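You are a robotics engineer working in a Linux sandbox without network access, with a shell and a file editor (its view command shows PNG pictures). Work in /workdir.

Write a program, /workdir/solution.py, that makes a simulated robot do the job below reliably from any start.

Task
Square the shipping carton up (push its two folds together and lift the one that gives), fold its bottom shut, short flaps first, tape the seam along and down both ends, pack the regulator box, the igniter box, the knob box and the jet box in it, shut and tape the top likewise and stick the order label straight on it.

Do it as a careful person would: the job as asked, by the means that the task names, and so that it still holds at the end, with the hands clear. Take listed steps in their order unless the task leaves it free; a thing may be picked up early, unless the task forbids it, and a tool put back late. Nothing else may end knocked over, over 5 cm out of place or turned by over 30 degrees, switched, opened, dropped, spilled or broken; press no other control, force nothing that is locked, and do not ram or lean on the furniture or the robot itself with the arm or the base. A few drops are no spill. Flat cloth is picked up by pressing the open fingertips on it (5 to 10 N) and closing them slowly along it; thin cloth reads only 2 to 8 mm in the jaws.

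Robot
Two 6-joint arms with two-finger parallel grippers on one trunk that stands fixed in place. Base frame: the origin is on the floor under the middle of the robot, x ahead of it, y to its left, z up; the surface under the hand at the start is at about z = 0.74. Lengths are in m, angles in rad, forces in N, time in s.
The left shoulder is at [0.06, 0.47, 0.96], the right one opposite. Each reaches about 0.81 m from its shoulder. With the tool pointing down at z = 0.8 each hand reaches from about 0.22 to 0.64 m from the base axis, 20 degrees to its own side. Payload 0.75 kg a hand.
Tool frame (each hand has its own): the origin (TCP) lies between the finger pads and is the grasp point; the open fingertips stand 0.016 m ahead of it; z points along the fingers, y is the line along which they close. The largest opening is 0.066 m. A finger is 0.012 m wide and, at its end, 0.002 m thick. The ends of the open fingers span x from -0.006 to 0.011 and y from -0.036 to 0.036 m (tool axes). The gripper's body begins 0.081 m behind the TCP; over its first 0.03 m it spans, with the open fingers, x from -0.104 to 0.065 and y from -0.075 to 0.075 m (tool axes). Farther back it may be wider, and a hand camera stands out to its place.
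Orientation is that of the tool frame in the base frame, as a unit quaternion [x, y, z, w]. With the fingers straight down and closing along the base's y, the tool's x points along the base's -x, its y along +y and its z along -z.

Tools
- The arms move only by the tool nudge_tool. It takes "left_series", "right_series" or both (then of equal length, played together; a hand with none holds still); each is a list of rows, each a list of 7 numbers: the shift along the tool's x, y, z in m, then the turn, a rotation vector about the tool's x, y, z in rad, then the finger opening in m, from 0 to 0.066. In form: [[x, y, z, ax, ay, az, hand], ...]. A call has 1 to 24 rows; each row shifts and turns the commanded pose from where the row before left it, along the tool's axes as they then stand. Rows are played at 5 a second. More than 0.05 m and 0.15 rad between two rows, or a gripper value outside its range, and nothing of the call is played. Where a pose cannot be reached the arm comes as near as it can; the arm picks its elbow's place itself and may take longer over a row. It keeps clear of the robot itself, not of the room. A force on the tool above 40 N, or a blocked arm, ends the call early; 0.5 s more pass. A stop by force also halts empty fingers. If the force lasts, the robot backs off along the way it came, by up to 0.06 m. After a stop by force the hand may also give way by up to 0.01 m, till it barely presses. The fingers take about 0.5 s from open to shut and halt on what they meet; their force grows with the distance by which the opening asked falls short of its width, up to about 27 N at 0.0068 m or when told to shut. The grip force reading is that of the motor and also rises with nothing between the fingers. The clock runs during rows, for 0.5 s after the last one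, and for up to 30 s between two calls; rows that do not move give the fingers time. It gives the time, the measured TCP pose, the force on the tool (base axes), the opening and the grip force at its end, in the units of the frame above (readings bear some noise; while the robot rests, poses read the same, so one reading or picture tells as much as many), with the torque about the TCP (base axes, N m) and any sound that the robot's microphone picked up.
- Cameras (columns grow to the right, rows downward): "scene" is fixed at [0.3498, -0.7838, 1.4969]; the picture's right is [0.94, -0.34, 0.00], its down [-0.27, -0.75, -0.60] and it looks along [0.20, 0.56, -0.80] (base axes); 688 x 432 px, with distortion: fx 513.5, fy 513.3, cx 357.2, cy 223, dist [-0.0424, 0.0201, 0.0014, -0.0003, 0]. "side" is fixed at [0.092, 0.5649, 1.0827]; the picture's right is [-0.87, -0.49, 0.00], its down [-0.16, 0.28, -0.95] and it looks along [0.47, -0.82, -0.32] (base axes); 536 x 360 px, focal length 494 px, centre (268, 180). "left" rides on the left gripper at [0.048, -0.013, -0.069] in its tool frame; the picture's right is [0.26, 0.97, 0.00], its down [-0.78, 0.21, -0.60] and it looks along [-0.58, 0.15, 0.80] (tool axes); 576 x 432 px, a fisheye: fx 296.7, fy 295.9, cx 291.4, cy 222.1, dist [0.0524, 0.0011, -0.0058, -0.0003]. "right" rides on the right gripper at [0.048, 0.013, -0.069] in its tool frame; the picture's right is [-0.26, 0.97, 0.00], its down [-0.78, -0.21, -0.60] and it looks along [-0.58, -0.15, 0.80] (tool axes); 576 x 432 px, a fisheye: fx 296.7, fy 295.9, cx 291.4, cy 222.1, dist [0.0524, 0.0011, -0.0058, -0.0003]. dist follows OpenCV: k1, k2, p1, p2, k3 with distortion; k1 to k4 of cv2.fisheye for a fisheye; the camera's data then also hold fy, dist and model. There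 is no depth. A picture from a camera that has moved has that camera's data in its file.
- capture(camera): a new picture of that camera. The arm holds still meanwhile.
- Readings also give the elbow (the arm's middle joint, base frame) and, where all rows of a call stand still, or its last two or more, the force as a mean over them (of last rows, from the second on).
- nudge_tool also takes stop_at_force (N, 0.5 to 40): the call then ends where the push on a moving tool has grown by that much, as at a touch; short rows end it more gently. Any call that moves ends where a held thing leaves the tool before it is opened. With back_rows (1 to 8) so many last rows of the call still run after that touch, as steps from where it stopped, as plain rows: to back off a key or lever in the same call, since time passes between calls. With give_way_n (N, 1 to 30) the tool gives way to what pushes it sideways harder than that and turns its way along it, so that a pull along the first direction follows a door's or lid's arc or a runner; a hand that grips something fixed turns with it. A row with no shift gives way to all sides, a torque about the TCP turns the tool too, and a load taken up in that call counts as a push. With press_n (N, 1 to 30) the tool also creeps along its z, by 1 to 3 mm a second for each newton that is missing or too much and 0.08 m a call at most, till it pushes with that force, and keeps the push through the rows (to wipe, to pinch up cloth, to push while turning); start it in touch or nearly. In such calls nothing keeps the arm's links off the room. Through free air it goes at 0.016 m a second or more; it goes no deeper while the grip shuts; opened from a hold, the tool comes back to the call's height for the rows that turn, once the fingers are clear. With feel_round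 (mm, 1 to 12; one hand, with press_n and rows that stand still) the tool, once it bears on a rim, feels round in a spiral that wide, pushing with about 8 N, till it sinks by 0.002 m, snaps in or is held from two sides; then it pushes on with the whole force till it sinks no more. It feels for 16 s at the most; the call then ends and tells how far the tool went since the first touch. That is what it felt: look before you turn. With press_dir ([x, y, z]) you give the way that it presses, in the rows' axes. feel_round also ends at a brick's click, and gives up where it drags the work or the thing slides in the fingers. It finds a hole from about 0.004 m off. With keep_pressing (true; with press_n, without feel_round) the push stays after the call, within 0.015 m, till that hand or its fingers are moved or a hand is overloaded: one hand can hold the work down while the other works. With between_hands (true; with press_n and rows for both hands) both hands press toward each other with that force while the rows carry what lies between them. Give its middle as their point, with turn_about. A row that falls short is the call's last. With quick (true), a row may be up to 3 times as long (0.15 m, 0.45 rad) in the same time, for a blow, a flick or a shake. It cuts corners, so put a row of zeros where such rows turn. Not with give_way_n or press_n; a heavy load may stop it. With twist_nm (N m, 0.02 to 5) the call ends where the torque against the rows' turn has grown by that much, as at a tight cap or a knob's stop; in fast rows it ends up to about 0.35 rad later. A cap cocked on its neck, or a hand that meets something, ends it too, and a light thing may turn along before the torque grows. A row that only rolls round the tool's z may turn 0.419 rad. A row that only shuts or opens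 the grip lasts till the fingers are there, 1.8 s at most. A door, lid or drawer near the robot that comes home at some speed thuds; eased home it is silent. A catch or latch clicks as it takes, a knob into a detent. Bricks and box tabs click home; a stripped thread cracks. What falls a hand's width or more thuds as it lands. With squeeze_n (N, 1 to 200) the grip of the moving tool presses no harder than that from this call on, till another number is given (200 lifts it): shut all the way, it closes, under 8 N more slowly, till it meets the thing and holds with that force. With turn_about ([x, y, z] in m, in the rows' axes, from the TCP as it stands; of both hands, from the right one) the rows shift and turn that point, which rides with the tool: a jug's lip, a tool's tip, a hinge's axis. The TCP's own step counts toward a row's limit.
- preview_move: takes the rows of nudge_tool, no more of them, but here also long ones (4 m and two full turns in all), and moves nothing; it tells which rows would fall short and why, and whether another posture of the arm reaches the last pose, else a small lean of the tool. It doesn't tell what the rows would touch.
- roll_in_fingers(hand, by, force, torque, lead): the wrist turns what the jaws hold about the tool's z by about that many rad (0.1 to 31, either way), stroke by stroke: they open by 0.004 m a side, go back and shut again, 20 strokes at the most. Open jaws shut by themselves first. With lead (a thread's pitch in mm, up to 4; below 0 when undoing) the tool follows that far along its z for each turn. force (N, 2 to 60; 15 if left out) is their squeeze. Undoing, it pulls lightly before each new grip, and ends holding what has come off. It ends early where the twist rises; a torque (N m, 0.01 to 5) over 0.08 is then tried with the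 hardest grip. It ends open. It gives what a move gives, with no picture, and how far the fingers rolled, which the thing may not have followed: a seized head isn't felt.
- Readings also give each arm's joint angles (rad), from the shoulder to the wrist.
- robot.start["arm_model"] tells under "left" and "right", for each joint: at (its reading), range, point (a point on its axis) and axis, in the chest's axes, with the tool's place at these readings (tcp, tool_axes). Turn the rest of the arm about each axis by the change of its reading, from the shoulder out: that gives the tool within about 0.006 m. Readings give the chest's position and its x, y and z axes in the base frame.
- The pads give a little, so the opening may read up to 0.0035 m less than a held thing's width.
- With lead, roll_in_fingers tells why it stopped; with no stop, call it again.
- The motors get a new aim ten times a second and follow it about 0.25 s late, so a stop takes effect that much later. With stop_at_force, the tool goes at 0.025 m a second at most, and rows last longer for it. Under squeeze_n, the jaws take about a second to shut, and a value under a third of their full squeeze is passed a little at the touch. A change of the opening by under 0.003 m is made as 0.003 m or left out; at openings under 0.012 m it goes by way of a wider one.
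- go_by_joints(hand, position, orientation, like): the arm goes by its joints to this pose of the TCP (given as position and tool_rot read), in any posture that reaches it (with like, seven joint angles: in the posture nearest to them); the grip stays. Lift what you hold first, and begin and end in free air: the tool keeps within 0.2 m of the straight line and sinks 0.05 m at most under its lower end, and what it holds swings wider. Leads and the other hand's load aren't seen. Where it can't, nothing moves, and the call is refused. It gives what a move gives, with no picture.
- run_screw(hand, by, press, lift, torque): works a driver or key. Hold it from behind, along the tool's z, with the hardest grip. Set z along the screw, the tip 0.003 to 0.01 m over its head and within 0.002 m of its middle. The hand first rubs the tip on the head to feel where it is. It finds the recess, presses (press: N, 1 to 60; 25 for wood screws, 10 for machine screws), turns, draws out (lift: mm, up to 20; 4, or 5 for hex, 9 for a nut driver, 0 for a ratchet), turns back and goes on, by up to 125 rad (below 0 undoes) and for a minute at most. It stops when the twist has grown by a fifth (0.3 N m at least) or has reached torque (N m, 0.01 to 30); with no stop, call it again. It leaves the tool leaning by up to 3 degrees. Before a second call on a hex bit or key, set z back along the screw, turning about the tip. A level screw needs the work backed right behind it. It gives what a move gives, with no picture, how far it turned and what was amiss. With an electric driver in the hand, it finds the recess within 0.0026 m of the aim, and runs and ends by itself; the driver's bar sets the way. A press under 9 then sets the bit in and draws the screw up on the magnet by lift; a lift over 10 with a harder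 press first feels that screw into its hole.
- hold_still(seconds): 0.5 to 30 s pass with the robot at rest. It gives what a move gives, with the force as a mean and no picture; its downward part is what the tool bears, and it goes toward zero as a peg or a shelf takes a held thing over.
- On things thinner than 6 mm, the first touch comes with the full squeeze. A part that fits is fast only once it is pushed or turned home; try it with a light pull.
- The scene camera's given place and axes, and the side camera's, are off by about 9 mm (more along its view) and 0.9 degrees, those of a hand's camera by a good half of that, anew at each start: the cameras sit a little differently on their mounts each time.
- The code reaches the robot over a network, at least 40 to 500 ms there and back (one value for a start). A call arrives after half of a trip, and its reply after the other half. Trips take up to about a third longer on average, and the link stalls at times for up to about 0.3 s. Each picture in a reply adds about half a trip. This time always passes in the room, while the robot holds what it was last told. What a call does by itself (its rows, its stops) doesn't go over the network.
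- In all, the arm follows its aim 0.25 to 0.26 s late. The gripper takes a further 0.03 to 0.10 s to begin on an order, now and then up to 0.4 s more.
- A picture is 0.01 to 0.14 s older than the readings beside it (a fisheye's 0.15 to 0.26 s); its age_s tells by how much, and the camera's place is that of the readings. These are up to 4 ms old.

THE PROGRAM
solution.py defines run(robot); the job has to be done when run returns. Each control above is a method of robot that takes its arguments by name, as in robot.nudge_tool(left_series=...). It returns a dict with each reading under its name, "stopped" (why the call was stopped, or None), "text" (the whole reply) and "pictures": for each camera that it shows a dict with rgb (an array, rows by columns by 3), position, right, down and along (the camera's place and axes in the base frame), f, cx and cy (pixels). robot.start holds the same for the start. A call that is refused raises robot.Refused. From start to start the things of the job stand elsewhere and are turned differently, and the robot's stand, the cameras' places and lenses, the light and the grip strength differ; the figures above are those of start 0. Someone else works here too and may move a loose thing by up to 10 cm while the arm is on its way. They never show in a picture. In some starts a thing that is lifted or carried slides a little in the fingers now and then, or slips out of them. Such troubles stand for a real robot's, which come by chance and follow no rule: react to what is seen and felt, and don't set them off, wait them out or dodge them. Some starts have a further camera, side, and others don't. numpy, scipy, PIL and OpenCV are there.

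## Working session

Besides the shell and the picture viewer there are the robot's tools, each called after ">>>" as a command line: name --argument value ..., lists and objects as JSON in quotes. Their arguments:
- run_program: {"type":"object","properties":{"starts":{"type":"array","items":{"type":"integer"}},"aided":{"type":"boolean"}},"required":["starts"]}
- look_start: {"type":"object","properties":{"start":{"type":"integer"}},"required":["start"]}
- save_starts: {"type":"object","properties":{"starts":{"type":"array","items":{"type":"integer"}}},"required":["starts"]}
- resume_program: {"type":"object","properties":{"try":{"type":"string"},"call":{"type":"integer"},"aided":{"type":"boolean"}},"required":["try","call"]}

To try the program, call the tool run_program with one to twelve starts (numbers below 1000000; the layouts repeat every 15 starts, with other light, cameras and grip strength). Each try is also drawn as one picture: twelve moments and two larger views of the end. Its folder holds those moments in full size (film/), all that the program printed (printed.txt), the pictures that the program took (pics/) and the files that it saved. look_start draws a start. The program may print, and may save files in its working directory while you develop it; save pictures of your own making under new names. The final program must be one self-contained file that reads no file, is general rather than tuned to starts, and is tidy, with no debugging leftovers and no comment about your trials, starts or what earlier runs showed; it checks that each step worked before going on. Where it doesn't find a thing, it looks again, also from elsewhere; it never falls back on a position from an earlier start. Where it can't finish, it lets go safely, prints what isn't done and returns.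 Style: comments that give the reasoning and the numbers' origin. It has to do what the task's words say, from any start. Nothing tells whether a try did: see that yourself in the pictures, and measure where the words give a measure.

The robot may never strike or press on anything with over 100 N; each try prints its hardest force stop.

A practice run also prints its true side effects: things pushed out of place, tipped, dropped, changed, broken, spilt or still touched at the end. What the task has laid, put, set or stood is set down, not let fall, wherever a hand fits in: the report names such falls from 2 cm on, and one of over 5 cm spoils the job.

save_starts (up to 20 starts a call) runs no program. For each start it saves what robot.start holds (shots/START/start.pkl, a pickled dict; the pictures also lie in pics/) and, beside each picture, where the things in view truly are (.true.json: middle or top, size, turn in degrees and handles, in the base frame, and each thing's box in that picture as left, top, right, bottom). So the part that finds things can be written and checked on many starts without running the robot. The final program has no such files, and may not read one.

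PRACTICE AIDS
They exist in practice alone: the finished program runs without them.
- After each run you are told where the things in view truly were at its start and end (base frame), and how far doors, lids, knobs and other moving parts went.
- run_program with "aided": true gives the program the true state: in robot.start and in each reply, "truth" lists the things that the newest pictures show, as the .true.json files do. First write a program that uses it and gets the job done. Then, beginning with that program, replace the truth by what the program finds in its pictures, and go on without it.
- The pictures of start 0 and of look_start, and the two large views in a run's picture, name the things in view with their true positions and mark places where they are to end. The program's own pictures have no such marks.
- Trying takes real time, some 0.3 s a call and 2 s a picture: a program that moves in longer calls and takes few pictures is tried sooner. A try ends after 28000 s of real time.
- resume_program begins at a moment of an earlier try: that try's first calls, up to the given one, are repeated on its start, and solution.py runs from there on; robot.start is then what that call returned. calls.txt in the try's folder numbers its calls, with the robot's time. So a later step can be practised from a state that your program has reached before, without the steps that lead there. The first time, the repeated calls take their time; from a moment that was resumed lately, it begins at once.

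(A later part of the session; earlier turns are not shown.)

View /tmp/m.png

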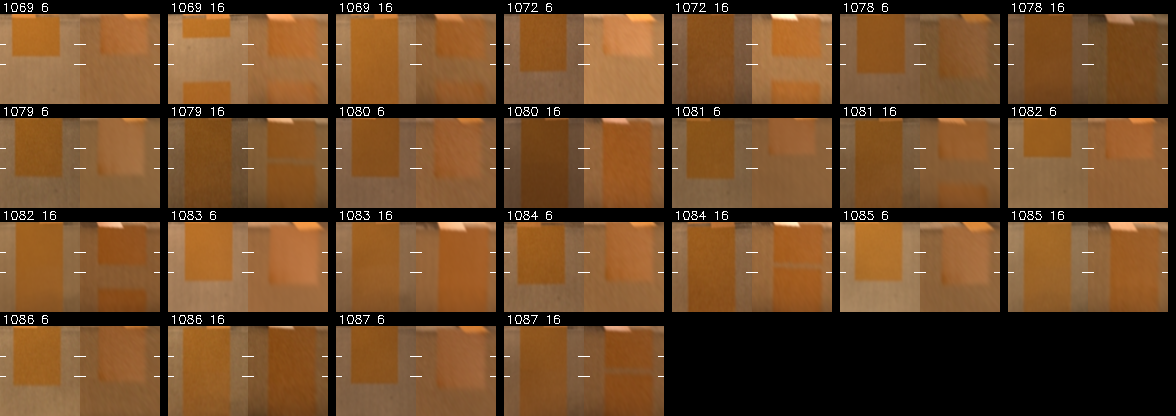

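```bash
cd /workdir && for r in 147_start1069 147_start1082 147_start1084 147_start1079; do echo $r; grep -n -B11 "^stroke" runs/$r/log.txt | cut -c1-110 | grep -v heard | head -24; grep "roller" runs/$r/log.txt; done; grep -n "tail\|stroke" runs/147_start1069/log.txt | head
```

```text
147_start1069
322-488 r [0.175 0.096 1.042] miss [-4.  1. -5.] [-0. -0. -0.] F [  2. -10.  -4.] g 21.8  
323-490 l [ 0.413 -0.07   0.942] miss [ 1. -6. 30.] [-3. -1.  0.] F [-6.  7. 14.] g 0.0  
325-493 r [0.186 0.086 1.035] miss [-10.   4.   0.] [ 1. -1.  1.] F [-4. 13. -3.] g 21.8  
326-494 r [0.186 0.085 1.037] miss [-14.   6.  -2.] [ 1. -0.  2.] F [-7. 14. -3.] g 21.8  
327-496 r [0.189 0.083 1.034] miss [-15.   8.   7.] [ 1. -1.  2.] F [-7.  7.  4.] g 21.8  
329-498 r [0.195 0.081 0.996] miss [-10.   5.  -1.] [ 1. -0.  1.] F [-4.  4. -1.] g 21.8  
330-505 r [0.278 0.017 1.065] miss [-4.  2. -3.] [-0. -1. -0.] F [ 2.  9. -3.] g 21.8  
332-508 r [0.218 0.062 1.064] miss [-5.  1. -5.] [-1. -1. -0.] F [ 0. -9. -6.] g 21.8  
333:stroke  rip rip |  rip rip, rip, rip rip, rip rip, rip, rip |  rip |  rip | 0.106 0.0218
--
819-1226 l [ 0.401 -0.074  0.858] miss [ 5. -8. 29.] [-3. -1.  0.] F [-5.  6. 15.] g 0.0  
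821-1228 r [0.172 0.088 0.953] miss [-10.   6.   0.] [ 1. -0.  1.] F [-8.  7.  1.] g 21.8  
822-1230 r [0.189 0.08  0.955] miss [ 2.  2. -1.] [-1. -1.  1.] F [-2. 10. -5.] g 21.8  
824-1231 r [0.194 0.078 0.948] miss [3. 3. 5.] [-2. -2.  0.] F [-1.  3.  3.] g 21.8  
825-1234 r [0.194 0.079 0.925] miss [ 3.  3. 10.] [-3. -4.  1.] F [-1.  2.  6.] g 23.0  
827-1240 r [0.268 0.014 0.986] miss [ 0. -1.  1.] [-0. -1. -0.] F [ 1.  6. -5.] g 21.8  
829-1244 r [0.21 0.06 0.98] miss [ 1. -2. -5.] [-1. -1. -1.] F [ 0. -8. -4.] g 21.8  
830:stroke  rip rip |  rip, rip rip, rip rip, rip, rip |  rip rip |  | 0.106 0.0218
--
930-1450 r [0.18  0.084 0.95 ] miss [-6.  6. -5.] [2. 0. 1.] F [-5.  6. -1.] g 22.7  
931-1452 r [0.181 0.082 0.951] miss [-9.  7. -7.] [2. 0. 1.] F [-7. 14. -7.] g 23.0  
933-1453 r [0.185 0.078 0.942] miss [-9.  7. -3.] [2. 0. 1.] F [-8.  7. -1.] g 23.7  
935-1455 r [0.188 0.078 0.913] miss [-7.  6. -4.] [2. 0. 1.] F [-7.  4. -2.] g 24.0  
937-1462 r [0.276 0.01  0.987] miss [ 2.  2. -4.] [-1. -1. -1.] F [ 0.  8. -5.] g 22.4  
   roller -8 -1 seam -5 tilt -0.7 0.97 47 0.21
   roller -8 -1 seam -3 tilt -1.1 0.96 46 0.13
   roller 0 -6 seam -3 tilt 2.1 0.95 47 0.1
   roller -5 -1 seam -3 tilt -1.4 0.97 47 0.09
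147_start1082
382-565 r [0.18  0.102 1.045] miss [-2.  4. -1.] [ 0. -1. -1.] F [ 0. -6. -5.] g 21.8  
383-567 l [ 0.417 -0.068  0.945] miss [ 2. -7. 33.] [-3. -1.  0.] F [-6.  5. 14.] g 0.0  
385-570 r [0.186 0.094 1.033] miss [-13.   9.  -2.] [2. 0. 0.] F [-6. 13. -4.] g 22.6  
386-571 r [0.191 0.09  1.032] miss [-14.   9.  -7.] [1. 0. 1.] F [-6. 14. -5.] g 22.6  
388-573 r [0.198 0.087 1.025] miss [-10.   9.  -2.] [2. 0. 1.] F [-6.  5. -1.] g 22.8  
389-575 r [0.199 0.087 0.998] miss [-9.  9.  0.] [2. 0. 0.] F [-5.  5. -0.] g 22.8  
390-582 r [0.284 0.022 1.066] miss [-2.  4. -2.] [-1. -1. -1.] F [ 2.  9. -2.] g 22.6  
392-585 r [0.224 0.067 1.067] miss [-2.  3. -1.] [-0. -1. -1.] F [ 1. -8. -6.] g 22.3  
393:stroke  rip rip |  rip, rip, rip rip, rip rip, rip, rip |  rip rip |  | 0.106 0.0223
--
884-1307 l [ 0.401 -0.075  0.861] miss [  5. -10.  32.] [-3. -1.  1.] F [-4.  6. 14.] g 0.0  
886-1309 r [0.171 0.085 0.949] miss [-9.  4. -4.] [ 2. -0.  1.] F [-6.  6. -0.] g 22.8  
888-1311 r [0.178 0.079 0.947] miss [-8.  3. -9.] [2. 0. 1.] F [-7. 13. -7.] g 23.3  
889-1312 r [0.18  0.077 0.941] miss [-9.  4. -2.] [2. 0. 1.] F [-7.  6. -1.] g 23.3  
891-1314 r [0.181 0.076 0.91 ] miss [-9.  3. -4.] [2. 0. 1.] F [-8.  5. -1.] g 23.3  
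892-1321 r [0.268 0.011 0.979] miss [ 2. -1. -6.] [-1. -0. -1.] F [ 1.  8. -6.] g 22.3  
894-1325 r [0.21  0.057 0.98 ] miss [ 2. -3. -5.] [-1. -1. -1.] F [-0. -7. -3.] g 22.1  
895:stroke  rip rip |  rip, rip, rip rip, rip rip, rip, rip |  rip rip |  rip, snap, rip | 0.106 0.0221
   roller -4 -1 seam 0 tilt -0.4 0.97 48 0.28
   roller -5 -1 seam -1 tilt -1.8 0.96 46 0.19
147_start1084
337-584 r [0.163 0.089 1.044] miss [-4.  3. -4.] [-0. -0. -0.] F [  2. -10.  -4.] g 21.7  
338-586 l [ 0.409 -0.074  0.943] miss [ 3. -8. 31.] [-3. -1.  1.] F [-6.  6. 12.] g 0.0  
340-588 r [0.171 0.079 1.035] miss [-13.   6.  -1.] [ 1. -0.  1.] F [-7. 14. -4.] g 22.0  
341-590 r [0.175 0.077 1.037] miss [-15.   7.  -3.] [1. 0. 1.] F [-7. 14. -4.] g 22.0  
342-592 r [0.179 0.073 1.026] miss [-15.   6.  -1.] [2. 1. 1.] F [-6.  5. -1.] g 22.5  
344-595 r [0.181 0.072 0.997] miss [-12.   6.  -1.] [2. 0. 1.] F [-6.  4. -2.] g 22.5  
345-602 r [0.27  0.012 1.07 ] miss [-4.  3. -0.] [-1. -0. -0.] F [ 1.  9. -4.] g 22.2  
347-606 r [0.208 0.053 1.067] miss [-5. -0. -3.] [-1. -1. -0.] F [ 0. -7. -6.] g 22.0  
348:stroke  rip rip |  rip rip, rip rip, rip rip, rip, rip |  rip |  rip | 0.106 0.022
--
819-1421 l [ 0.404 -0.076  0.859] miss [ 5. -9. 30.] [-3. -2.  0.] F [-5.  5. 16.] g 0.0  
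821-1423 r [0.175 0.084 0.952] miss [-10.   4.  -1.] [2. 0. 1.] F [-6.  7. -2.] g 22.7  
822-1425 r [0.177 0.082 0.954] miss [-13.   5.  -3.] [2. 0. 1.] F [-8. 13. -7.] g 23.0  
824-1427 r [0.18  0.081 0.946] miss [-14.   7.   2.] [3. 1. 1.] F [-8.  6. -0.] g 23.5  
826-1430 r [0.183 0.079 0.916] miss [-11.   5.   1.] [2. 1. 1.] F [-6.  5. -1.] g 23.8  
827-1437 r [0.27  0.014 0.984] miss [-1.  1. -2.] [-0. -0. -0.] F [ 1.  8. -6.] g 22.0  
829-1441 r [0.212 0.058 0.984] miss [ 0. -2. -2.] [-0. -0. -1.] F [ 0. -9. -5.] g 22.0  
830:stroke  rip rip |  rip, rip, rip rip, rip rip, rip, rip |  rip rip |  rip, snap, rip | 0.106 0.022
   roller -6 -6 seam -7 tilt 1.1 0.94 46 0.4
   roller -5 3 seam -7 tilt 0.0 0.95 45 0.39
   roller -8 -5 seam -3 tilt -1.1 0.95 46 0.13
   roller -1 3 seam -3 tilt 1.1 0.96 46 0.12
147_start1079
380-610 r [0.164 0.093 1.036] miss [ 2.  3. -9.] [-0. -1. -0.] F [ 2. -8. -4.] g 21.8  
381-612 l [ 0.403 -0.065  0.944] miss [ 4. -6. 33.] [-3. -1.  1.] F [-5.  6. 15.] g 0.0  
383-615 r [0.172 0.083 1.024] miss [ -8.   6. -11.] [ 1. -1.  1.] F [-5. 14. -5.] g 23.0  
384-616 r [0.175 0.082 1.027] miss [-10.   8. -11.] [ 1. -0.  1.] F [-7. 14. -5.] g 23.4  
385-618 r [0.183 0.078 1.019] miss [-6.  7. -6.] [ 2. -0.  1.] F [-5.  4. -0.] g 23.8  
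387-620 r [0.183 0.078 0.99 ] miss [-6.  8. -6.] [ 2. -0.  1.] F [-6.  5. -1.] g 23.8  
388-627 r [0.265 0.019 1.06 ] miss [-1.  5. -5.] [-0. -1. -0.] F [ 1.  8. -4.] g 22.1  
390-631 r [0.207 0.062 1.059] miss [ 2.  3. -6.] [-1. -1. -1.] F [-0. -9. -5.] g 21.8  
391:stroke  rip rip, rip |  rip, rip, rip rip, rip rip, rip, rip |  rip |  rip | 0.106 0.0218
--
808-1293 r [0.174 0.089 0.956] miss [ 5. -1. -7.] [ 0. -1. -0.] F [ 1. -7. -3.] g 21.8  
809-1295 l [ 0.407 -0.076  0.86 ] miss [ 6. -8. 31.] [-3. -1.  1.] F [-4.  6. 16.] g 0.0  
811-1298 r [0.181 0.081 0.948] miss [-5.  5. -4.] [ 2. -0.  0.] F [-5.  4. -1.] g 23.2  
812-1299 r [0.185 0.079 0.948] miss [-6.  6. -8.] [ 2. -0.  1.] F [-8. 12. -8.] g 24.1  
813-1301 r [0.188 0.076 0.939] miss [-6.  6. -4.] [2. 0. 1.] F [-7.  4. -1.] g 24.7  
815-1303 r [0.189 0.074 0.908] miss [-5.  4. -6.] [2. 0. 1.] F [-6.  1. -1.] g 24.8  
816-1310 r [0.271 0.01  0.981] miss [ 1.  1. -3.] [ 0. -1. -1.] F [ 1.  8. -4.] g 22.1  
818-1314 r [0.215 0.056 0.978] miss [ 3. -0. -6.] [-1. -1. -1.] F [-0. -7. -5.] g 21.8  
819:stroke  rip rip |  rip, rip, rip rip, rip rip, rip, rip, rip |  rip |  rip, snap, rip | 0.106 0.0218
   roller -3 2 seam -2 tilt -1.4 0.96 47 0.33
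   roller -2 0 seam -2 tilt -1.4 0.98 47 0.23
333:stroke  rip rip |  rip rip, rip, rip rip, rip rip, rip, rip |  rip |  rip | 0.106 0.0218
830:stroke  rip rip |  rip, rip rip, rip rip, rip, rip |  rip rip |  | 0.106 0.0218
940:stroke  rip rip |  rip, rip, rip rip, rip rip, rip, rip |  rip rip |  rip, snap, rip | 0.106 0.0221
```

```bash
cd /workdir && cat dev/strip; dev/strip; cp solution.py dev/final_148.py; wc -l solution.py; awk 'length>120' solution.py | wc -l; grep -n -i "#D\|log(\|pickle\|open(\|truth\|debug\|trial\|start [0-9]\|earlier run" solution.py; sed -n 1,60p solution.py
```

```text
#!/usr/bin/env python3
"""build the final solution.py: the sources without their debug lines"""
import glob,re,ast,collections,sys
lines=[l for f in sorted(glob.glob('/workdir/src/[a-y]_*.py')) for l in open(f).read().split('\n')[:-1]+['',''] if not l.rstrip().endswith('#D')]
s=re.sub(r'\n{4,}','\n\n\n','\n'.join(lines)).rstrip()+'\n'
out=sys.argv[1] if len(sys.argv)>1 else '/workdir/solution.py'
open(out,'w').write(s)
tree=ast.parse(s); words=collections.Counter(re.findall(r'[A-Za-z_]\w*',re.sub(r'#.*|"""(?:.|\n)*?"""','',s)))
for n in ast.walk(tree):
    if isinstance(n,(ast.FunctionDef,ast.ClassDef)) and words[n.name]<2 and n.name not in('run',): print('unused',n.name)
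    if isinstance(n,ast.Attribute) and isinstance(n.ctx,ast.Store) and words[n.attr]<2: print('unused attr',n.attr)
    if isinstance(n,ast.FunctionDef):
        st={x.id for x in ast.walk(n) if isinstance(x,ast.Name) and isinstance(x.ctx,ast.Store)}|{a.arg for a in n.args.args}
        ld={x.id for x in ast.walk(n) if isinstance(x,ast.Name) and isinstance(x.ctx,ast.Load)}
        for k in st-ld-{'_','self'}: print('unused local',n.name,k)
for n in tree.body:
    for x in ast.walk(n) if isinstance(n,ast.Assign) else ():
        if isinstance(x,ast.Name) and isinstance(x.ctx,ast.Store) and words[x.id]<2: print('unused const',x.id)
    if isinstance(n,(ast.Import,ast.ImportFrom)):
        for a in n.names:
            if words[a.asname or a.name]<2: print('unused import',a.name)
L=s.split('\n'); print(len(L),'lines;',sum(len(l)>120 for l in L),'over 120;',sum(len(l)>130 for l in L),'over 130; debug words:',re.findall(r'\blog\((?!rgb)|RESUME|truth|pickle|\.state\(|#D',s))
unused local taping_spot _rig
2467 lines; 0 over 120; 0 over 130; debug words: []
2466 solution.py
0
179:    c = np.log(rgb + 4)
"""Erect a shipping carton, tape its bottom, pack four boxes, tape its top and label it.

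The hand cameras first find the things, and the arms are calibrated on those same pictures.
JOB, at the end of the file, then lists the steps, each with a look that checks it.

Lengths are in m. Angles are in degrees wherever a helper such as heading() or
turn() takes them; joint angles and rotation vectors are in rad.
"""
import copy
import re
from contextlib import suppress
from functools import partial
from itertools import product

import cv2
import numpy as np
from scipy.spatial.transform import Rotation

X, Y, Z = np.eye(3)
TABLE = 0.74   # height of the work surface, from the robot's description


class Trouble(Exception):
    """A step cannot be done or did not work."""


# ---------------------------------------------------------------- geometry

def unit(v):
    return np.asarray(v, float) / np.linalg.norm(v)


def cos(deg):
    return np.cos(np.radians(deg))


def sin(deg):
    return np.sin(np.radians(deg))


def heading(deg):
    return np.array([cos(deg), sin(deg), 0.0])


def bearing(v):
    return np.degrees(np.arctan2(v[1], v[0]))


def wrap(deg, period=360):
    return (deg + period / 2) % period - period / 2


def level(p, z=0.0):
    return np.array([p[0], p[1], z])


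def left_of(v):
    return np.array([-v[1], v[0], 0.0])
```

>>> run_program --starts '[1088,1089,1090,1091,1092,1093,1094,1095,1096,1097,1098,1099]'

```text
start 1088: the program ran to its end; ended at 1508 s after 666 calls; force stops 0; side effects: none; picture: runs/148_start1088/film.png
truly, at the start (base frame, m): shipping carton middle [0.439, -0.166, 0.742], turned -84.0 degrees; regulator box middle [0.401, 0.112, 0.759], turned -75.0 degrees; shipping carton inside top [0.395, -0.171, 0.828], turned -84.0 degrees; igniter box middle [0.501, 0.209, 0.755], turned 177.0 degrees; knob box middle [0.501, 0.091, 0.759], turned -97.0 degrees; jet box middle [0.434, 0.291, 0.753], turned -87.0 degrees; order label middle [0.668, 0.168, 0.815], turned -108.0 degrees; shipping carton left bottom flap middle [0.346, -0.14, 0.749], turned to 0.0 degrees (shut 90.0, open 0.0); shipping carton front bottom flap middle [0.346, -0.176, 0.742], turned to 0.0 degrees (shut 90.0, open 0.0); shipping carton left wall middle [0.436, -0.132, 0.749], turned to 2.0 degrees (shut 90.0, open 0.0); shipping carton left top flap middle [0.525, -0.123, 0.749], turned to 0.0 degrees (shut 90.0, open 0.0); shipping carton front top flap middle [0.532, -0.157, 0.742], turned to 0.0 degrees (shut 90.0, open 0.0); shipping carton back bottom flap middle [0.363, -0.345, 0.752], turned to 0.0 degrees (shut 90.0, open 0.0); shipping carton back wall middle [0.456, -0.336, 0.752], turned to 178.0 degrees (shut 90.0, open 0.0); shipping carton right bottom flap middle [0.37, -0.379, 0.745], turned to -0.0 degrees (shut 90.0, open 0.0); shipping carton right wall middle [0.459, -0.371, 0.745], turned to 2.0 degrees (shut 90.0, open 0.0)
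truly, at the end (base frame, m): shipping carton middle [0.457, -0.007, 0.792], turned -44.0 degrees; regulator box middle [0.441, -0.116, 0.766], turned 46.0 degrees; shipping carton inside top [0.397, -0.069, 0.748], turned -44.0 degrees; igniter box middle [0.442, -0.113, 0.8], turned -134.0 degrees; knob box middle [0.39, -0.064, 0.764], turned -44.0 degrees; jet box middle [0.394, -0.065, 0.796], turned 136.0 degrees; order label middle [0.427, -0.041, 0.845], turned -134.0 degrees; rack post middle [0.539, 0.493, 0.806], turned -90.0 degrees; brass thumb nut middle [0.354, 0.493, 0.761], turned -90.0 degrees; brass thumb nut middle [0.41, 0.493, 0.761], turned -90.0 degrees; rack post middle [0.539, 0.443, 0.806], turned -90.0 degrees; brass thumb nut middle [0.466, 0.493, 0.761], turned -90.0 degrees
truly, parts that move: shipping carton left bottom flap turns from 90 (shut) to 0 (open) degrees: 0 at the start, 0 to 162.2 on the way, 89.7 at the end; shipping carton front bottom flap turns from 90 (shut) to 0 (open) degrees: 0 at the start, -1.7 to 90.3 on the way, 90 at the end; shipping carton left wall turns from 90 (shut) to 0 (open) degrees: 2 at the start, 2 to 135 on the way, 87.9 at the end; shipping carton left top flap turns from 90 (shut) to 0 (open) degrees: 0 at the start, 0 to 158.1 on the way, 90.1 at the end; shipping carton front top flap turns from 90 (shut) to 0 (open) degrees: 0 at the start, -53.5 to 90.3 on the way, 90.3 at the end; shipping carton back bottom flap turns from 90 (shut) to 0 (open) degrees: 0 at the start, -2.4 to 90.3 on the way, 90 at the end; shipping carton back wall turns from 90 (shut) to 0 (open) degrees: 178 at the start, 45 to 178 on the way, 92.1 at the end; shipping carton right bottom flap turns from 90 (shut)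 to 0 (open) degrees: -0 at the start, -0 to 158.7 on the way, 89.7 at the end
Mishap in 'pack the igniter box': the igniter box was not gripped

start 1089: the program ran to its end; ended at 1567 s after 689 calls; force stops 0; side effects: none; picture: runs/148_start1089/film.png
truly, at the start (base frame, m): shipping carton middle [0.454, -0.134, 0.742], turned -90.0 degrees; regulator box middle [0.346, 0.039, 0.759], turned -180.0 degrees; shipping carton inside top [0.409, -0.134, 0.828], turned -90.0 degrees; igniter box middle [0.525, 0.033, 0.755], turned -83.0 degrees; knob box middle [0.381, 0.23, 0.759], turned 145.0 degrees; jet box middle [0.473, 0.181, 0.753], turned -9.0 degrees; order label middle [0.574, 0.142, 0.815], turned -90.0 degrees; shipping carton left bottom flap middle [0.364, -0.098, 0.749], turned to 0.0 degrees (shut 90.0, open 0.0); shipping carton front bottom flap middle [0.36, -0.134, 0.742], turned to 0.0 degrees (shut 90.0, open 0.0); shipping carton back bottom flap middle [0.36, -0.303, 0.752], turned to 0.0 degrees (shut 90.0, open 0.0); shipping carton left wall middle [0.454, -0.098, 0.749], turned to 2.0 degrees (shut 90.0, open 0.0); shipping carton right bottom flap middle [0.364, -0.339, 0.745], turned to -0.0 degrees (shut 90.0, open 0.0); shipping carton back wall middle [0.454, -0.303, 0.752], turned to 178.0 degrees (shut 90.0, open 0.0); shipping carton right wall middle [0.454, -0.339, 0.745], turned to 2.0 degrees (shut 90.0, open 0.0); shipping carton left top flap middle [0.544, -0.098, 0.749], turned to 0.0 degrees (shut 90.0, open 0.0); shipping carton front top flap middle [0.548, -0.134, 0.742], turned to 0.0 degrees (shut 90.0, open 0.0)
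truly, at the end (base frame, m): shipping carton middle [0.468, 0.003, 0.792], turned -44.0 degrees; regulator box middle [0.454, -0.103, 0.766], turned -135.0 degrees; shipping carton inside top [0.408, -0.059, 0.748], turned -44.0 degrees; igniter box middle [0.456, -0.101, 0.8], turned -134.0 degrees; knob box middle [0.402, -0.052, 0.764], turned 135.0 degrees; jet box middle [0.405, -0.055, 0.796], turned -45.0 degrees; order label middle [0.44, -0.026, 0.845], turned -135.0 degrees; rack post middle [0.489, 0.493, 0.806], turned -90.0 degrees; rack post middle [0.489, 0.443, 0.806], turned -90.0 degrees; brass thumb nut middle [0.36, 0.493, 0.761], turned -90.0 degrees; brass thumb nut middle [0.416, 0.493, 0.761], turned -90.0 degrees; brass thumb nut middle [0.304, 0.493, 0.761], turned -90.0 degrees
truly, parts that move: shipping carton left bottom flap turns from 90 (shut) to 0 (open) degrees: 0 at the start, 0 to 156.3 on the way, 89.7 at the end; shipping carton front bottom flap turns from 90 (shut) to 0 (open) degrees: 0 at the start, -2.1 to 90.3 on the way, 90 at the end; shipping carton back bottom flap turns from 90 (shut) to 0 (open) degrees: 0 at the start, -1.5 to 90.3 on the way, 90 at the end; shipping carton left wall turns from 90 (shut) to 0 (open) degrees: 2 at the start, 2 to 135 on the way, 87.9 at the end; shipping carton right bottom flap turns from 90 (shut) to 0 (open) degrees: -0 at the start, -0 to 163.1 on the way, 89.7 at the end; shipping carton back wall turns from 90 (shut) to 0 (open) degrees: 178 at the start, 45 to 178 on the way, 92.1 at the end; shipping carton right wall turns from 90 (shut) to 0 (open) degrees: 2 at the start, 2 to 135 on the way, 87.9 at the end; shipping carton left top flap turns from 90 (shut) to 0 (open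) degrees: 0 at the start, 0 to 164.2 on the way, 91.1 at the end
Mishap in 'make room': the jet box was not gripped

start 1090: the program ran to its end; ended at 1855 s after 796 calls; force stops 1, the hardest at 46 N; side effects: none; picture: runs/148_start1090/film.png
truly, at the start (base frame, m): shipping carton middle [0.448, -0.143, 0.742], turned -92.0 degrees; regulator box middle [0.369, 0.103, 0.759], turned -36.0 degrees; shipping carton inside top [0.403, -0.141, 0.828], turned -92.0 degrees; igniter box middle [0.41, 0.286, 0.755], turned -32.0 degrees; knob box middle [0.475, 0.046, 0.759], turned 136.0 degrees; jet box middle [0.562, 0.074, 0.753], turned 86.0 degrees; order label middle [0.537, 0.233, 0.815], turned -107.0 degrees; shipping carton left bottom flap middle [0.359, -0.105, 0.749], turned to 0.0 degrees (shut 90.0, open 0.0); shipping carton front bottom flap middle [0.354, -0.14, 0.742], turned to 0.0 degrees (shut 90.0, open 0.0); shipping carton left wall middle [0.449, -0.108, 0.749], turned to 2.0 degrees (shut 90.0, open 0.0); shipping carton back bottom flap middle [0.348, -0.309, 0.752], turned to 0.0 degrees (shut 90.0, open 0.0); shipping carton back wall middle [0.442, -0.313, 0.752], turned to 178.0 degrees (shut 90.0, open 0.0); shipping carton left top flap middle [0.539, -0.111, 0.749], turned to 0.0 degrees (shut 90.0, open 0.0); shipping carton right bottom flap middle [0.351, -0.345, 0.745], turned to -0.0 degrees (shut 90.0, open 0.0); shipping carton front top flap middle [0.542, -0.146, 0.742], turned to 0.0 degrees (shut 90.0, open 0.0); label feeder middle [0.562, 0.226, 0.777], turned -107.0 degrees
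truly, at the end (base frame, m): shipping carton middle [0.457, 0.002, 0.792], turned -40.0 degrees; regulator box middle [0.452, -0.107, 0.766], turned 50.0 degrees; shipping carton inside top [0.401, -0.064, 0.748], turned -40.0 degrees; igniter box middle [0.454, -0.106, 0.8], turned -130.0 degrees; knob box middle [0.393, -0.057, 0.764], turned 50.0 degrees; jet box middle [0.401, -0.068, 0.803], turned 140.0 degrees; order label middle [0.432, -0.031, 0.845], turned -131.0 degrees; rack post middle [0.489, 0.493, 0.806], turned -90.0 degrees; rack post middle [0.489, 0.443, 0.806], turned -90.0 degrees; brass thumb nut middle [0.36, 0.493, 0.761], turned -90.0 degrees; brass thumb nut middle [0.416, 0.493, 0.761], turned -90.0 degrees; brass thumb nut middle [0.304, 0.493, 0.761], turned -90.0 degrees
truly, parts that move: shipping carton left bottom flap turns from 90 (shut) to 0 (open) degrees: 0 at the start, 0 to 163.4 on the way, 89.7 at the end; shipping carton front bottom flap turns from 90 (shut) to 0 (open) degrees: 0 at the start, -2.7 to 90.4 on the way, 90 at the end; shipping carton left wall turns from 90 (shut) to 0 (open) degrees: 2 at the start, 2 to 135 on the way, 87.8 at the end; shipping carton back bottom flap turns from 90 (shut) to 0 (open) degrees: 0 at the start, -0.2 to 90.4 on the way, 90 at the end; shipping carton back wall turns from 90 (shut) to 0 (open) degrees: 178 at the start, 45 to 178 on the way, 92.2 at the end; shipping carton left top flap turns from 90 (shut) to 0 (open) degrees: 0 at the start, 0 to 160.2 on the way, 90 at the end; shipping carton right bottom flap turns from 90 (shut) to 0 (open) degrees: -0 at the start, -0 to 160.4 on the way, 89.7 at the end; shipping carton front top flap turns from 90 (shut) to 0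 (open) degrees: 0 at the start, -52.9 to 90.3 on the way, 90.3 at the end
Mishap in 'make room': the knob box was not gripped
Mishap in 'pack the regulator box': the jet box is not where it was

start 1091: the program ran to its end; ended at 1644 s after 765 calls; force stops 0; side effects: none; picture: runs/148_start1091/film.png
truly, at the start (base frame, m): shipping carton middle [0.419, -0.263, 0.742], turned -84.0 degrees; regulator box middle [0.398, -0.045, 0.759], turned 137.0 degrees; shipping carton inside top [0.374, -0.267, 0.828], turned -84.0 degrees; igniter box middle [0.47, 0.119, 0.755], turned -91.0 degrees; knob box middle [0.497, -0.049, 0.759], turned 96.0 degrees; jet box middle [0.335, 0.115, 0.753], turned -176.0 degrees; order label middle [0.574, 0.042, 0.815], turned -90.0 degrees; shipping carton left bottom flap middle [0.326, -0.237, 0.749], turned to 0.0 degrees (shut 90.0, open 0.0); shipping carton left wall middle [0.415, -0.228, 0.749], turned to 2.0 degrees (shut 90.0, open 0.0); shipping carton front bottom flap middle [0.325, -0.272, 0.742], turned to 0.0 degrees (shut 90.0, open 0.0); shipping carton left top flap middle [0.505, -0.219, 0.749], turned to 0.0 degrees (shut 90.0, open 0.0); shipping carton front top flap middle [0.512, -0.254, 0.742], turned to 0.0 degrees (shut 90.0, open 0.0); label feeder middle [0.6, 0.041, 0.777], turned -90.0 degrees; shipping carton back bottom flap middle [0.342, -0.441, 0.752], turned to 0.0 degrees (shut 90.0, open 0.0); shipping carton back wall middle [0.436, -0.432, 0.752], turned to 178.0 degrees (shut 90.0, open 0.0); shipping carton right bottom flap middle [0.35, -0.476, 0.745], turned to -0.0 degrees (shut 90.0, open 0.0)
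truly, at the end (base frame, m): shipping carton middle [0.472, -0.011, 0.792], turned -45.0 degrees; regulator box middle [0.457, -0.12, 0.766], turned -135.0 degrees; shipping carton inside top [0.411, -0.073, 0.748], turned -45.0 degrees; igniter box middle [0.458, -0.114, 0.8], turned -134.0 degrees; knob box middle [0.407, -0.066, 0.764], turned 44.0 degrees; jet box middle [0.409, -0.07, 0.796], turned -45.0 degrees; order label middle [0.449, -0.041, 0.845], turned -134.0 degrees; rack post middle [0.489, 0.393, 0.806], turned -90.0 degrees; rack post middle [0.489, 0.343, 0.806], turned -90.0 degrees; short burner tube middle [0.39, 0.524, 0.749], turned -90.0 degrees; brass thumb nut middle [0.36, 0.393, 0.761], turned -90.0 degrees
truly, parts that move: shipping carton left bottom flap turns from 90 (shut) to 0 (open) degrees: 0 at the start, 0 to 157.8 on the way, 89.7 at the end; shipping carton left wall turns from 90 (shut) to 0 (open) degrees: 2 at the start, 2 to 135 on the way, 87.9 at the end; shipping carton front bottom flap turns from 90 (shut) to 0 (open) degrees: 0 at the start, -2.5 to 90.3 on the way, 90 at the end; shipping carton left top flap turns from 90 (shut) to 0 (open) degrees: 0 at the start, 0 to 157.9 on the way, 90 at the end; shipping carton front top flap turns from 90 (shut) to 0 (open) degrees: 0 at the start, -51.4 to 90.3 on the way, 90.3 at the end; shipping carton back bottom flap turns from 90 (shut) to 0 (open) degrees: 0 at the start, -1.5 to 90.3 on the way, 90 at the end; shipping carton back wall turns from 90 (shut) to 0 (open) degrees: 178 at the start, 45 to 178 on the way, 92.1 at the end; shipping carton right bottom flap turns from 90 (shut) to 0 (open) degrees: -0 at the start, -0 to 160 on the way, 89.7 at the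 end

start 1092: the program ran to its end; ended at 2034 s after 862 calls; force stops 0; side effects: none; picture: runs/148_start1092/film.png
truly, at the start (base frame, m): shipping carton middle [0.383, -0.103, 0.742], turned -81.0 degrees; regulator box middle [0.384, 0.077, 0.759], turned -101.0 degrees; shipping carton inside top [0.339, -0.11, 0.828], turned -81.0 degrees; igniter box middle [0.414, 0.276, 0.755], turned -82.0 degrees; knob box middle [0.55, 0.029, 0.759], turned 5.0 degrees; jet box middle [0.409, 0.191, 0.753], turned -116.0 degrees; order label middle [0.572, 0.134, 0.815], turned -88.0 degrees; shipping carton left bottom flap middle [0.289, -0.082, 0.749], turned to 0.0 degrees (shut 90.0, open 0.0); shipping carton front bottom flap middle [0.29, -0.118, 0.742], turned to 0.0 degrees (shut 90.0, open 0.0); shipping carton left wall middle [0.377, -0.068, 0.749], turned to 2.0 degrees (shut 90.0, open 0.0); shipping carton back bottom flap middle [0.318, -0.285, 0.752], turned to 0.0 degrees (shut 90.0, open 0.0); shipping carton left top flap middle [0.466, -0.054, 0.749], turned to 0.0 degrees (shut 90.0, open 0.0); label feeder middle [0.598, 0.135, 0.777], turned -88.0 degrees; shipping carton front top flap middle [0.476, -0.088, 0.742], turned to 0.0 degrees (shut 90.0, open 0.0); shipping carton back wall middle [0.41, -0.27, 0.752], turned to 178.0 degrees (shut 90.0, open 0.0); shipping carton right bottom flap middle [0.327, -0.319, 0.745], turned to -0.0 degrees (shut 90.0, open 0.0)
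truly, at the end (base frame, m): shipping carton middle [0.466, -0.001, 0.792], turned -39.0 degrees; regulator box middle [0.46, -0.109, 0.766], turned 50.0 degrees; shipping carton inside top [0.411, -0.068, 0.748], turned -39.0 degrees; igniter box middle [0.46, -0.108, 0.8], turned -130.0 degrees; knob box middle [0.404, -0.056, 0.764], turned -39.0 degrees; jet box middle [0.405, -0.066, 0.796], turned -38.0 degrees; order label middle [0.436, -0.033, 0.845], turned -131.0 degrees; rack post middle [0.489, 0.493, 0.806], turned -90.0 degrees; rack post middle [0.489, 0.443, 0.806], turned -90.0 degrees; brass thumb nut middle [0.36, 0.493, 0.761], turned -90.0 degrees; brass thumb nut middle [0.416, 0.493, 0.761], turned -90.0 degrees; brass thumb nut middle [0.304, 0.493, 0.761], turned -90.0 degrees; short burner tube middle [0.39, 0.564, 0.749], turned -89.0 degrees; parts board middle [0.399, 0.469, 0.753], turned -90.0 degrees
truly, parts that move: shipping carton left bottom flap turns from 90 (shut) to 0 (open) degrees: 0 at the start, 0 to 159.5 on the way, 89.7 at the end; shipping carton front bottom flap turns from 90 (shut) to 0 (open) degrees: 0 at the start, -2.6 to 90.3 on the way, 90 at the end; shipping carton left wall turns from 90 (shut) to 0 (open) degrees: 2 at the start, 2 to 135 on the way, 87.9 at the end; shipping carton back bottom flap turns from 90 (shut) to 0 (open) degrees: 0 at the start, -1.5 to 90.3 on the way, 90 at the end; shipping carton left top flap turns from 90 (shut) to 0 (open) degrees: 0 at the start, 0 to 157 on the way, 90 at the end; shipping carton front top flap turns from 90 (shut) to 0 (open) degrees: 0 at the start, -53.2 to 90.3 on the way, 90.3 at the end; shipping carton back wall turns from 90 (shut) to 0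 (open) degrees: 178 at the start, 45 to 178 on the way, 92.1 at the end; shipping carton right bottom flap turns from 90 (shut) to 0 (open) degrees: -0 at the start, -0 to 160.3 on the way, 89.7 at the end
Mishap in 'pack the igniter box': stopped in row 10 (left hand): the held thing left the tool; the commanded pose is now the measured one
Mishap in 'pack the knob box': the knob box is not to be seen
Mishap in 'pack the knob box': the knob box is not to be seen
Mishap in 'pack the knob box': the knob box is not to be seen
Mishap in 'pack the knob box': the knob box is not to be seen
Mishap in 'pack the knob box': the knob box is not to be seen

start 1093: the program ran to its end; ended at 1597 s after 624 calls; force stops 0; side effects: none; picture: runs/148_start1093/film.png
truly, at the start (base frame, m): regulator box middle [0.402, -0.04, 0.759], turned -92.0 degrees; shipping carton inside top [0.454, -0.234, 0.828], turned -107.0 degrees; igniter box middle [0.379, 0.078, 0.755], turned 89.0 degrees; knob box middle [0.462, 0.196, 0.759], turned 114.0 degrees; jet box middle [0.562, 0.179, 0.753], turned 103.0 degrees; order label middle [0.575, 0.039, 0.815], turned -98.0 degrees; short burner tube middle [0.39, 0.524, 0.749], turned -90.0 degrees; shipping carton left bottom flap middle [0.421, -0.188, 0.749], turned to 0.0 degrees (shut 90.0, open 0.0); shipping carton front bottom flap middle [0.407, -0.22, 0.742], turned to 0.0 degrees (shut 90.0, open 0.0); shipping carton back bottom flap middle [0.359, -0.383, 0.752], turned to 0.0 degrees (shut 90.0, open 0.0); shipping carton left wall middle [0.507, -0.213, 0.749], turned to 2.0 degrees (shut 90.0, open 0.0); short burner tube middle [0.39, 0.464, 0.749], turned -89.0 degrees; shipping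 carton back wall middle [0.449, -0.41, 0.752], turned to 178.0 degrees (shut 90.0, open 0.0); shipping carton right bottom flap middle [0.353, -0.418, 0.745], turned to -0.0 degrees (shut 90.0, open 0.0); rack post middle [0.489, 0.393, 0.806], turned -90.0 degrees; brass thumb nut middle [0.36, 0.393, 0.761], turned -90.0 degrees
truly, at the end (base frame, m): shipping carton middle [0.466, -0.011, 0.792], turned -44.0 degrees; regulator box middle [0.451, -0.119, 0.766], turned -134.0 degrees; igniter box middle [0.449, -0.116, 0.8], turned 46.0 degrees; knob box middle [0.398, -0.069, 0.764], turned -134.0 degrees; jet box middle [0.401, -0.069, 0.796], turned 135.0 degrees; order label middle [0.433, -0.044, 0.845], turned -135.0 degrees; rack post middle [0.489, 0.343, 0.806], turned -90.0 degrees; short burner tube middle [0.39, 0.524, 0.749], turned -90.0 degrees; short burner tube middle [0.39, 0.464, 0.749], turned -89.0 degrees
truly, parts that move: shipping carton left bottom flap turns from 90 (shut) to 0 (open) degrees: 0 at the start, 0 to 172 on the way, 89.7 at the end; shipping carton front bottom flap turns from 90 (shut) to 0 (open) degrees: 0 at the start, -2.7 to 90.4 on the way, 90 at the end; shipping carton back bottom flap turns from 90 (shut) to 0 (open) degrees: 0 at the start, -1.7 to 90.4 on the way, 90 at the end; shipping carton left wall turns from 90 (shut) to 0 (open) degrees: 2 at the start, 2 to 135 on the way, 87.9 at the end; shipping carton back wall turns from 90 (shut) to 0 (open) degrees: 178 at the start, 45 to 178 on the way, 92.1 at the end; shipping carton right bottom flap turns from 90 (shut) to 0 (open) degrees: -0 at the start, -0 to 158.6 on the way, 89.7 at the end; shipping carton left top flap turns from 90 (shut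) to 0 (open) degrees: 0 at the start, 0 to 159.7 on the way, 92 at the end; shipping carton front top flap turns from 90 (shut) to 0 (open) degrees: 0 at the start, -52 to 90.3 on the way, 90.3 at the end

start 1094: the program ran to its end; ended at 1387 s after 671 calls; force stops 0; side effects: none; picture: runs/148_start1094/film.png
truly, at the start (base frame, m): shipping carton middle [0.428, -0.145, 0.742], turned -71.0 degrees; regulator box middle [0.356, 0.224, 0.759], turned 67.0 degrees; shipping carton inside top [0.386, -0.159, 0.828], turned -71.0 degrees; igniter box middle [0.318, 0.096, 0.755], turned 166.0 degrees; knob box middle [0.45, 0.053, 0.759], turned -161.0 degrees; jet box middle [0.475, 0.161, 0.753], turned -37.0 degrees; order label middle [0.576, 0.143, 0.815], turned -98.0 degrees; shipping carton left bottom flap middle [0.331, -0.14, 0.749], turned to 0.0 degrees (shut 90.0, open 0.0); shipping carton front bottom flap middle [0.339, -0.175, 0.742], turned to 0.0 degrees (shut 90.0, open 0.0); shipping carton left wall middle [0.417, -0.112, 0.749], turned to 2.0 degrees (shut 90.0, open 0.0); shipping carton left top flap middle [0.502, -0.083, 0.749], turned to 0.0 degrees (shut 90.0, open 0.0); shipping carton front top flap middle [0.517, -0.115, 0.742], turned to 0.0 degrees (shut 90.0, open 0.0); shipping carton back bottom flap middle [0.394, -0.336, 0.752], turned to 0.0 degrees (shut 90.0, open 0.0); label feeder middle [0.602, 0.139, 0.777], turned -98.0 degrees; shipping carton back wall middle [0.483, -0.306, 0.752], turned to 178.0 degrees (shut 90.0, open 0.0); shipping carton right bottom flap middle [0.409, -0.368, 0.745], turned to -0.0 degrees (shut 90.0, open 0.0)
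truly, at the end (base frame, m): shipping carton middle [0.447, -0.015, 0.792], turned -40.0 degrees; regulator box middle [0.44, -0.119, 0.766], turned 49.0 degrees; shipping carton inside top [0.392, -0.081, 0.748], turned -40.0 degrees; igniter box middle [0.443, -0.12, 0.8], turned 49.0 degrees; knob box middle [0.381, -0.072, 0.765], turned 140.0 degrees; jet box middle [0.39, -0.078, 0.796], turned -40.0 degrees; order label middle [0.421, -0.047, 0.845], turned -129.0 degrees; rack post middle [0.489, 0.493, 0.806], turned -90.0 degrees; rack post middle [0.489, 0.443, 0.806], turned -90.0 degrees
truly, parts that move: shipping carton left bottom flap turns from 90 (shut) to 0 (open) degrees: 0 at the start, 0 to 163.7 on the way, 89.7 at the end; shipping carton front bottom flap turns from 90 (shut) to 0 (open) degrees: 0 at the start, -2.6 to 90.4 on the way, 90 at the end; shipping carton left wall turns from 90 (shut) to 0 (open) degrees: 2 at the start, 2 to 135 on the way, 89.2 at the end; shipping carton left top flap turns from 90 (shut) to 0 (open) degrees: 0 at the start, 0 to 155.3 on the way, 90 at the end; shipping carton front top flap turns from 90 (shut) to 0 (open) degrees: 0 at the start, -52.5 to 90.3 on the way, 90.3 at the end; shipping carton back bottom flap turns from 90 (shut) to 0 (open) degrees: 0 at the start, -1.7 to 90.4 on the way, 90 at the end; shipping carton back wall turns from 90 (shut) to 0 (open) degrees: 178 at the start, 45 to 178 on the way, 90.8 at the end; shipping carton right bottom flap turns from 90 (shut) to 0 (open) degrees: -0 at the start, -0 to 162 on the way, 89.7 at the end
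Mishap in 'pack the knob box': the knob box was not gripped

start 1095: the program ran to its end; ended at 1418 s after 670 calls; force stops 0; side effects: none; picture: runs/148_start1095/film.png
truly, at the start (base frame, m): shipping carton middle [0.57, -0.259, 0.742], turned -93.0 degrees; regulator box middle [0.443, 0.027, 0.759], turned 161.0 degrees; shipping carton inside top [0.526, -0.256, 0.828], turned -93.0 degrees; igniter box middle [0.352, 0.095, 0.755], turned -6.0 degrees; knob box middle [0.566, -0.071, 0.759], turned -98.0 degrees; jet box middle [0.452, 0.194, 0.753], turned 140.0 degrees; order label middle [0.542, 0.068, 0.815], turned -92.0 degrees; shipping carton left bottom flap middle [0.482, -0.219, 0.749], turned to 0.0 degrees (shut 90.0, open 0.0); shipping carton front bottom flap middle [0.476, -0.254, 0.742], turned to 0.0 degrees (shut 90.0, open 0.0); shipping carton left wall middle [0.572, -0.224, 0.749], turned to 2.0 degrees (shut 90.0, open 0.0); shipping carton back bottom flap middle [0.467, -0.423, 0.752], turned to 0.0 degrees (shut 90.0, open 0.0); label feeder middle [0.568, 0.068, 0.777], turned -92.0 degrees; shipping carton right bottom flap middle [0.469, -0.459, 0.745], turned to -0.0 degrees (shut 90.0, open 0.0); shipping carton back wall middle [0.561, -0.428, 0.752], turned to 178.0 degrees (shut 90.0, open 0.0); shipping carton left top flap middle [0.662, -0.229, 0.749], turned to 0.0 degrees (shut 90.0, open 0.0); shipping carton front top flap middle [0.664, -0.264, 0.742], turned to 0.0 degrees (shut 90.0, open 0.0)
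truly, at the end (base frame, m): shipping carton middle [0.452, -0.012, 0.792], turned -40.0 degrees; regulator box middle [0.447, -0.12, 0.766], turned -130.0 degrees; shipping carton inside top [0.396, -0.078, 0.748], turned -40.0 degrees; igniter box middle [0.442, -0.12, 0.8], turned 50.0 degrees; knob box middle [0.389, -0.073, 0.764], turned -130.0 degrees; jet box middle [0.395, -0.077, 0.796], turned 140.0 degrees; order label middle [0.422, -0.045, 0.845], turned -131.0 degrees; rack post middle [0.539, 0.393, 0.806], turned -90.0 degrees; brass thumb nut middle [0.354, 0.393, 0.761], turned -90.0 degrees
truly, parts that move: shipping carton left bottom flap turns from 90 (shut) to 0 (open) degrees: 0 at the start, 0 to 155.8 on the way, 89.7 at the end; shipping carton front bottom flap turns from 90 (shut) to 0 (open) degrees: 0 at the start, -2.6 to 90.3 on the way, 90 at the end; shipping carton left wall turns from 90 (shut) to 0 (open) degrees: 2 at the start, 2 to 135 on the way, 87.8 at the end; shipping carton back bottom flap turns from 90 (shut) to 0 (open) degrees: 0 at the start, -1.5 to 90.3 on the way, 90 at the end; shipping carton right bottom flap turns from 90 (shut) to 0 (open) degrees: -0 at the start, -0 to 157.9 on the way, 89.7 at the end; shipping carton back wall turns from 90 (shut) to 0 (open) degrees: 178 at the start, 45 to 178 on the way, 92.2 at the end; shipping carton left top flap turns from 90 (shut) to 0 (open) degrees: 0 at the start, 0 to 172 on the way, 91.3 at the end; shipping carton front top flap turns from 90 (shut) to 0 (open) degrees: 0 at the start, -53.4 to 90.3 on the way, 90.3 at the end

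start 1096: the program ran to its end; ended at 1384 s after 644 calls; force stops 0; side effects: none; picture: runs/148_start1096/film.png
truly, at the start (base frame, m): shipping carton middle [0.404, -0.049, 0.742], turned -91.0 degrees; regulator box middle [0.357, 0.283, 0.759], turned -21.0 degrees; shipping carton inside top [0.36, -0.048, 0.828], turned -91.0 degrees; igniter box middle [0.485, 0.325, 0.755], turned 178.0 degrees; knob box middle [0.428, 0.171, 0.759], turned 69.0 degrees; jet box middle [0.328, 0.143, 0.753], turned 31.0 degrees; order label middle [0.567, 0.304, 0.815], turned -99.0 degrees; label feeder middle [0.592, 0.3, 0.777], turned -99.0 degrees; shipping carton left bottom flap middle [0.315, -0.011, 0.749], turned to 0.0 degrees (shut 90.0, open 0.0); rack post middle [0.489, 0.543, 0.806], turned -90.0 degrees; shipping carton front bottom flap middle [0.311, -0.046, 0.742], turned to 0.0 degrees (shut 90.0, open 0.0); shipping carton left wall middle [0.405, -0.013, 0.749], turned to 2.0 degrees (shut 90.0, open 0.0); rack post middle [0.489, 0.593, 0.806], turned -90.0 degrees; shipping carton back bottom flap middle [0.307, -0.216, 0.752], turned to 0.0 degrees (shut 90.0, open 0.0); parts board middle [0.399, 0.569, 0.753], turned -90.0 degrees; shipping carton back wall middle [0.4, -0.218, 0.752], turned to 178.0 degrees (shut 90.0, open 0.0)
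truly, at the end (base frame, m): shipping carton middle [0.458, -0.013, 0.792], turned -44.0 degrees; regulator box middle [0.449, -0.121, 0.766], turned 47.0 degrees; shipping carton inside top [0.399, -0.076, 0.748], turned -44.0 degrees; igniter box middle [0.447, -0.116, 0.8], turned -133.0 degrees; knob box middle [0.391, -0.069, 0.764], turned -134.0 degrees; jet box middle [0.397, -0.074, 0.796], turned -43.0 degrees; order label middle [0.428, -0.046, 0.845], turned -134.0 degrees; rack post middle [0.489, 0.543, 0.806], turned -90.0 degrees; rack post middle [0.489, 0.593, 0.806], turned -90.0 degrees; brass thumb nut middle [0.36, 0.593, 0.761], turned -90.0 degrees; brass thumb nut middle [0.416, 0.593, 0.761], turned -90.0 degrees; brass thumb nut middle [0.304, 0.593, 0.761], turned -90.0 degrees
truly, parts that move: shipping carton left bottom flap turns from 90 (shut) to 0 (open) degrees: 0 at the start, 0 to 153.7 on the way, 89.7 at the end; shipping carton front bottom flap turns from 90 (shut) to 0 (open) degrees: 0 at the start, -2.3 to 90.3 on the way, 90 at the end; shipping carton left wall turns from 90 (shut) to 0 (open) degrees: 2 at the start, 2 to 135 on the way, 87.8 at the end; shipping carton back bottom flap turns from 90 (shut) to 0 (open) degrees: 0 at the start, -2.6 to 90.3 on the way, 90 at the end; shipping carton back wall turns from 90 (shut) to 0 (open) degrees: 178 at the start, 45 to 178 on the way, 92.2 at the end; shipping carton right bottom flap turns from 90 (shut) to 0 (open) degrees: -0 at the start, -0 to 164.6 on the way, 89.7 at the end; shipping carton left top flap turns from 90 (shut) to 0 (open) degrees: 0 at the start, 0 to 160.4 on the way, 90 at the end; shipping carton front top flap turns from 90 (shut) to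 0 (open) degrees: 0 at the start, -52.1 to 90.3 on the way, 90.3 at the end

start 1097: the program ran to its end; ended at 1316 s after 628 calls; force stops 0; side effects: none; picture: runs/148_start1097/film.png
truly, at the start (base frame, m): shipping carton middle [0.454, -0.184, 0.742], turned -90.0 degrees; regulator box middle [0.328, 0.07, 0.759], turned 77.0 degrees; shipping carton inside top [0.409, -0.184, 0.828], turned -90.0 degrees; igniter box middle [0.388, 0.163, 0.755], turned 3.0 degrees; knob box middle [0.499, -0.021, 0.759], turned -141.0 degrees; jet box middle [0.477, 0.196, 0.753], turned -156.0 degrees; order label middle [0.574, 0.092, 0.815], turned -90.0 degrees; shipping carton left bottom flap middle [0.364, -0.148, 0.749], turned to 0.0 degrees (shut 90.0, open 0.0); shipping carton front bottom flap middle [0.36, -0.184, 0.742], turned to 0.0 degrees (shut 90.0, open 0.0); shipping carton left wall middle [0.454, -0.148, 0.749], turned to 2.0 degrees (shut 90.0, open 0.0); shipping carton back bottom flap middle [0.36, -0.353, 0.752], turned to 0.0 degrees (shut 90.0, open 0.0); shipping carton left top flap middle [0.544, -0.148, 0.749], turned to 0.0 degrees (shut 90.0, open 0.0); shipping carton right bottom flap middle [0.364, -0.389, 0.745], turned to -0.0 degrees (shut 90.0, open 0.0); shipping carton back wall middle [0.454, -0.353, 0.752], turned to 178.0 degrees (shut 90.0, open 0.0); shipping carton front top flap middle [0.548, -0.184, 0.742], turned to 0.0 degrees (shut 90.0, open 0.0)
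truly, at the end (base frame, m): shipping carton middle [0.458, -0.006, 0.792], turned -42.0 degrees; regulator box middle [0.448, -0.111, 0.766], turned -132.0 degrees; shipping carton inside top [0.4, -0.07, 0.748], turned -42.0 degrees; igniter box middle [0.451, -0.114, 0.8], turned -132.0 degrees; knob box middle [0.394, -0.063, 0.764], turned -132.0 degrees; jet box middle [0.395, -0.066, 0.796], turned -40.0 degrees; order label middle [0.427, -0.036, 0.845], turned -134.0 degrees; rack post middle [0.489, 0.443, 0.806], turned -90.0 degrees; rack post middle [0.489, 0.393, 0.806], turned -90.0 degrees; brass thumb nut middle [0.36, 0.443, 0.761], turned -90.0 degrees; brass thumb nut middle [0.416, 0.443, 0.761], turned -90.0 degrees; short burner tube middle [0.39, 0.514, 0.749], turned -89.0 degrees
truly, parts that move: shipping carton left bottom flap turns from 90 (shut) to 0 (open) degrees: 0 at the start, 0 to 154 on the way, 89.7 at the end; shipping carton front bottom flap turns from 90 (shut) to 0 (open) degrees: 0 at the start, -2.4 to 90.3 on the way, 90 at the end; shipping carton left wall turns from 90 (shut) to 0 (open) degrees: 2 at the start, 2 to 135 on the way, 87.8 at the end; shipping carton back bottom flap turns from 90 (shut) to 0 (open) degrees: 0 at the start, -2 to 90.4 on the way, 90 at the end; shipping carton left top flap turns from 90 (shut) to 0 (open) degrees: 0 at the start, 0 to 154.1 on the way, 90 at the end; shipping carton right bottom flap turns from 90 (shut) to 0 (open) degrees: -0 at the start, -0 to 163.4 on the way, 89.7 at the end; shipping carton back wall turns from 90 (shut) to 0 (open) degrees: 178 at the start, 45 to 178 on the way, 92.2 at the end; shipping carton front top flap turns from 90 (shut) to 0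 (open) degrees: 0 at the start, -54 to 90.3 on the way, 90.3 at the end

start 1098: the program ran to its end; ended at 1797 s after 767 calls; force stops 0; side effects: none; picture: runs/148_start1098/film.png
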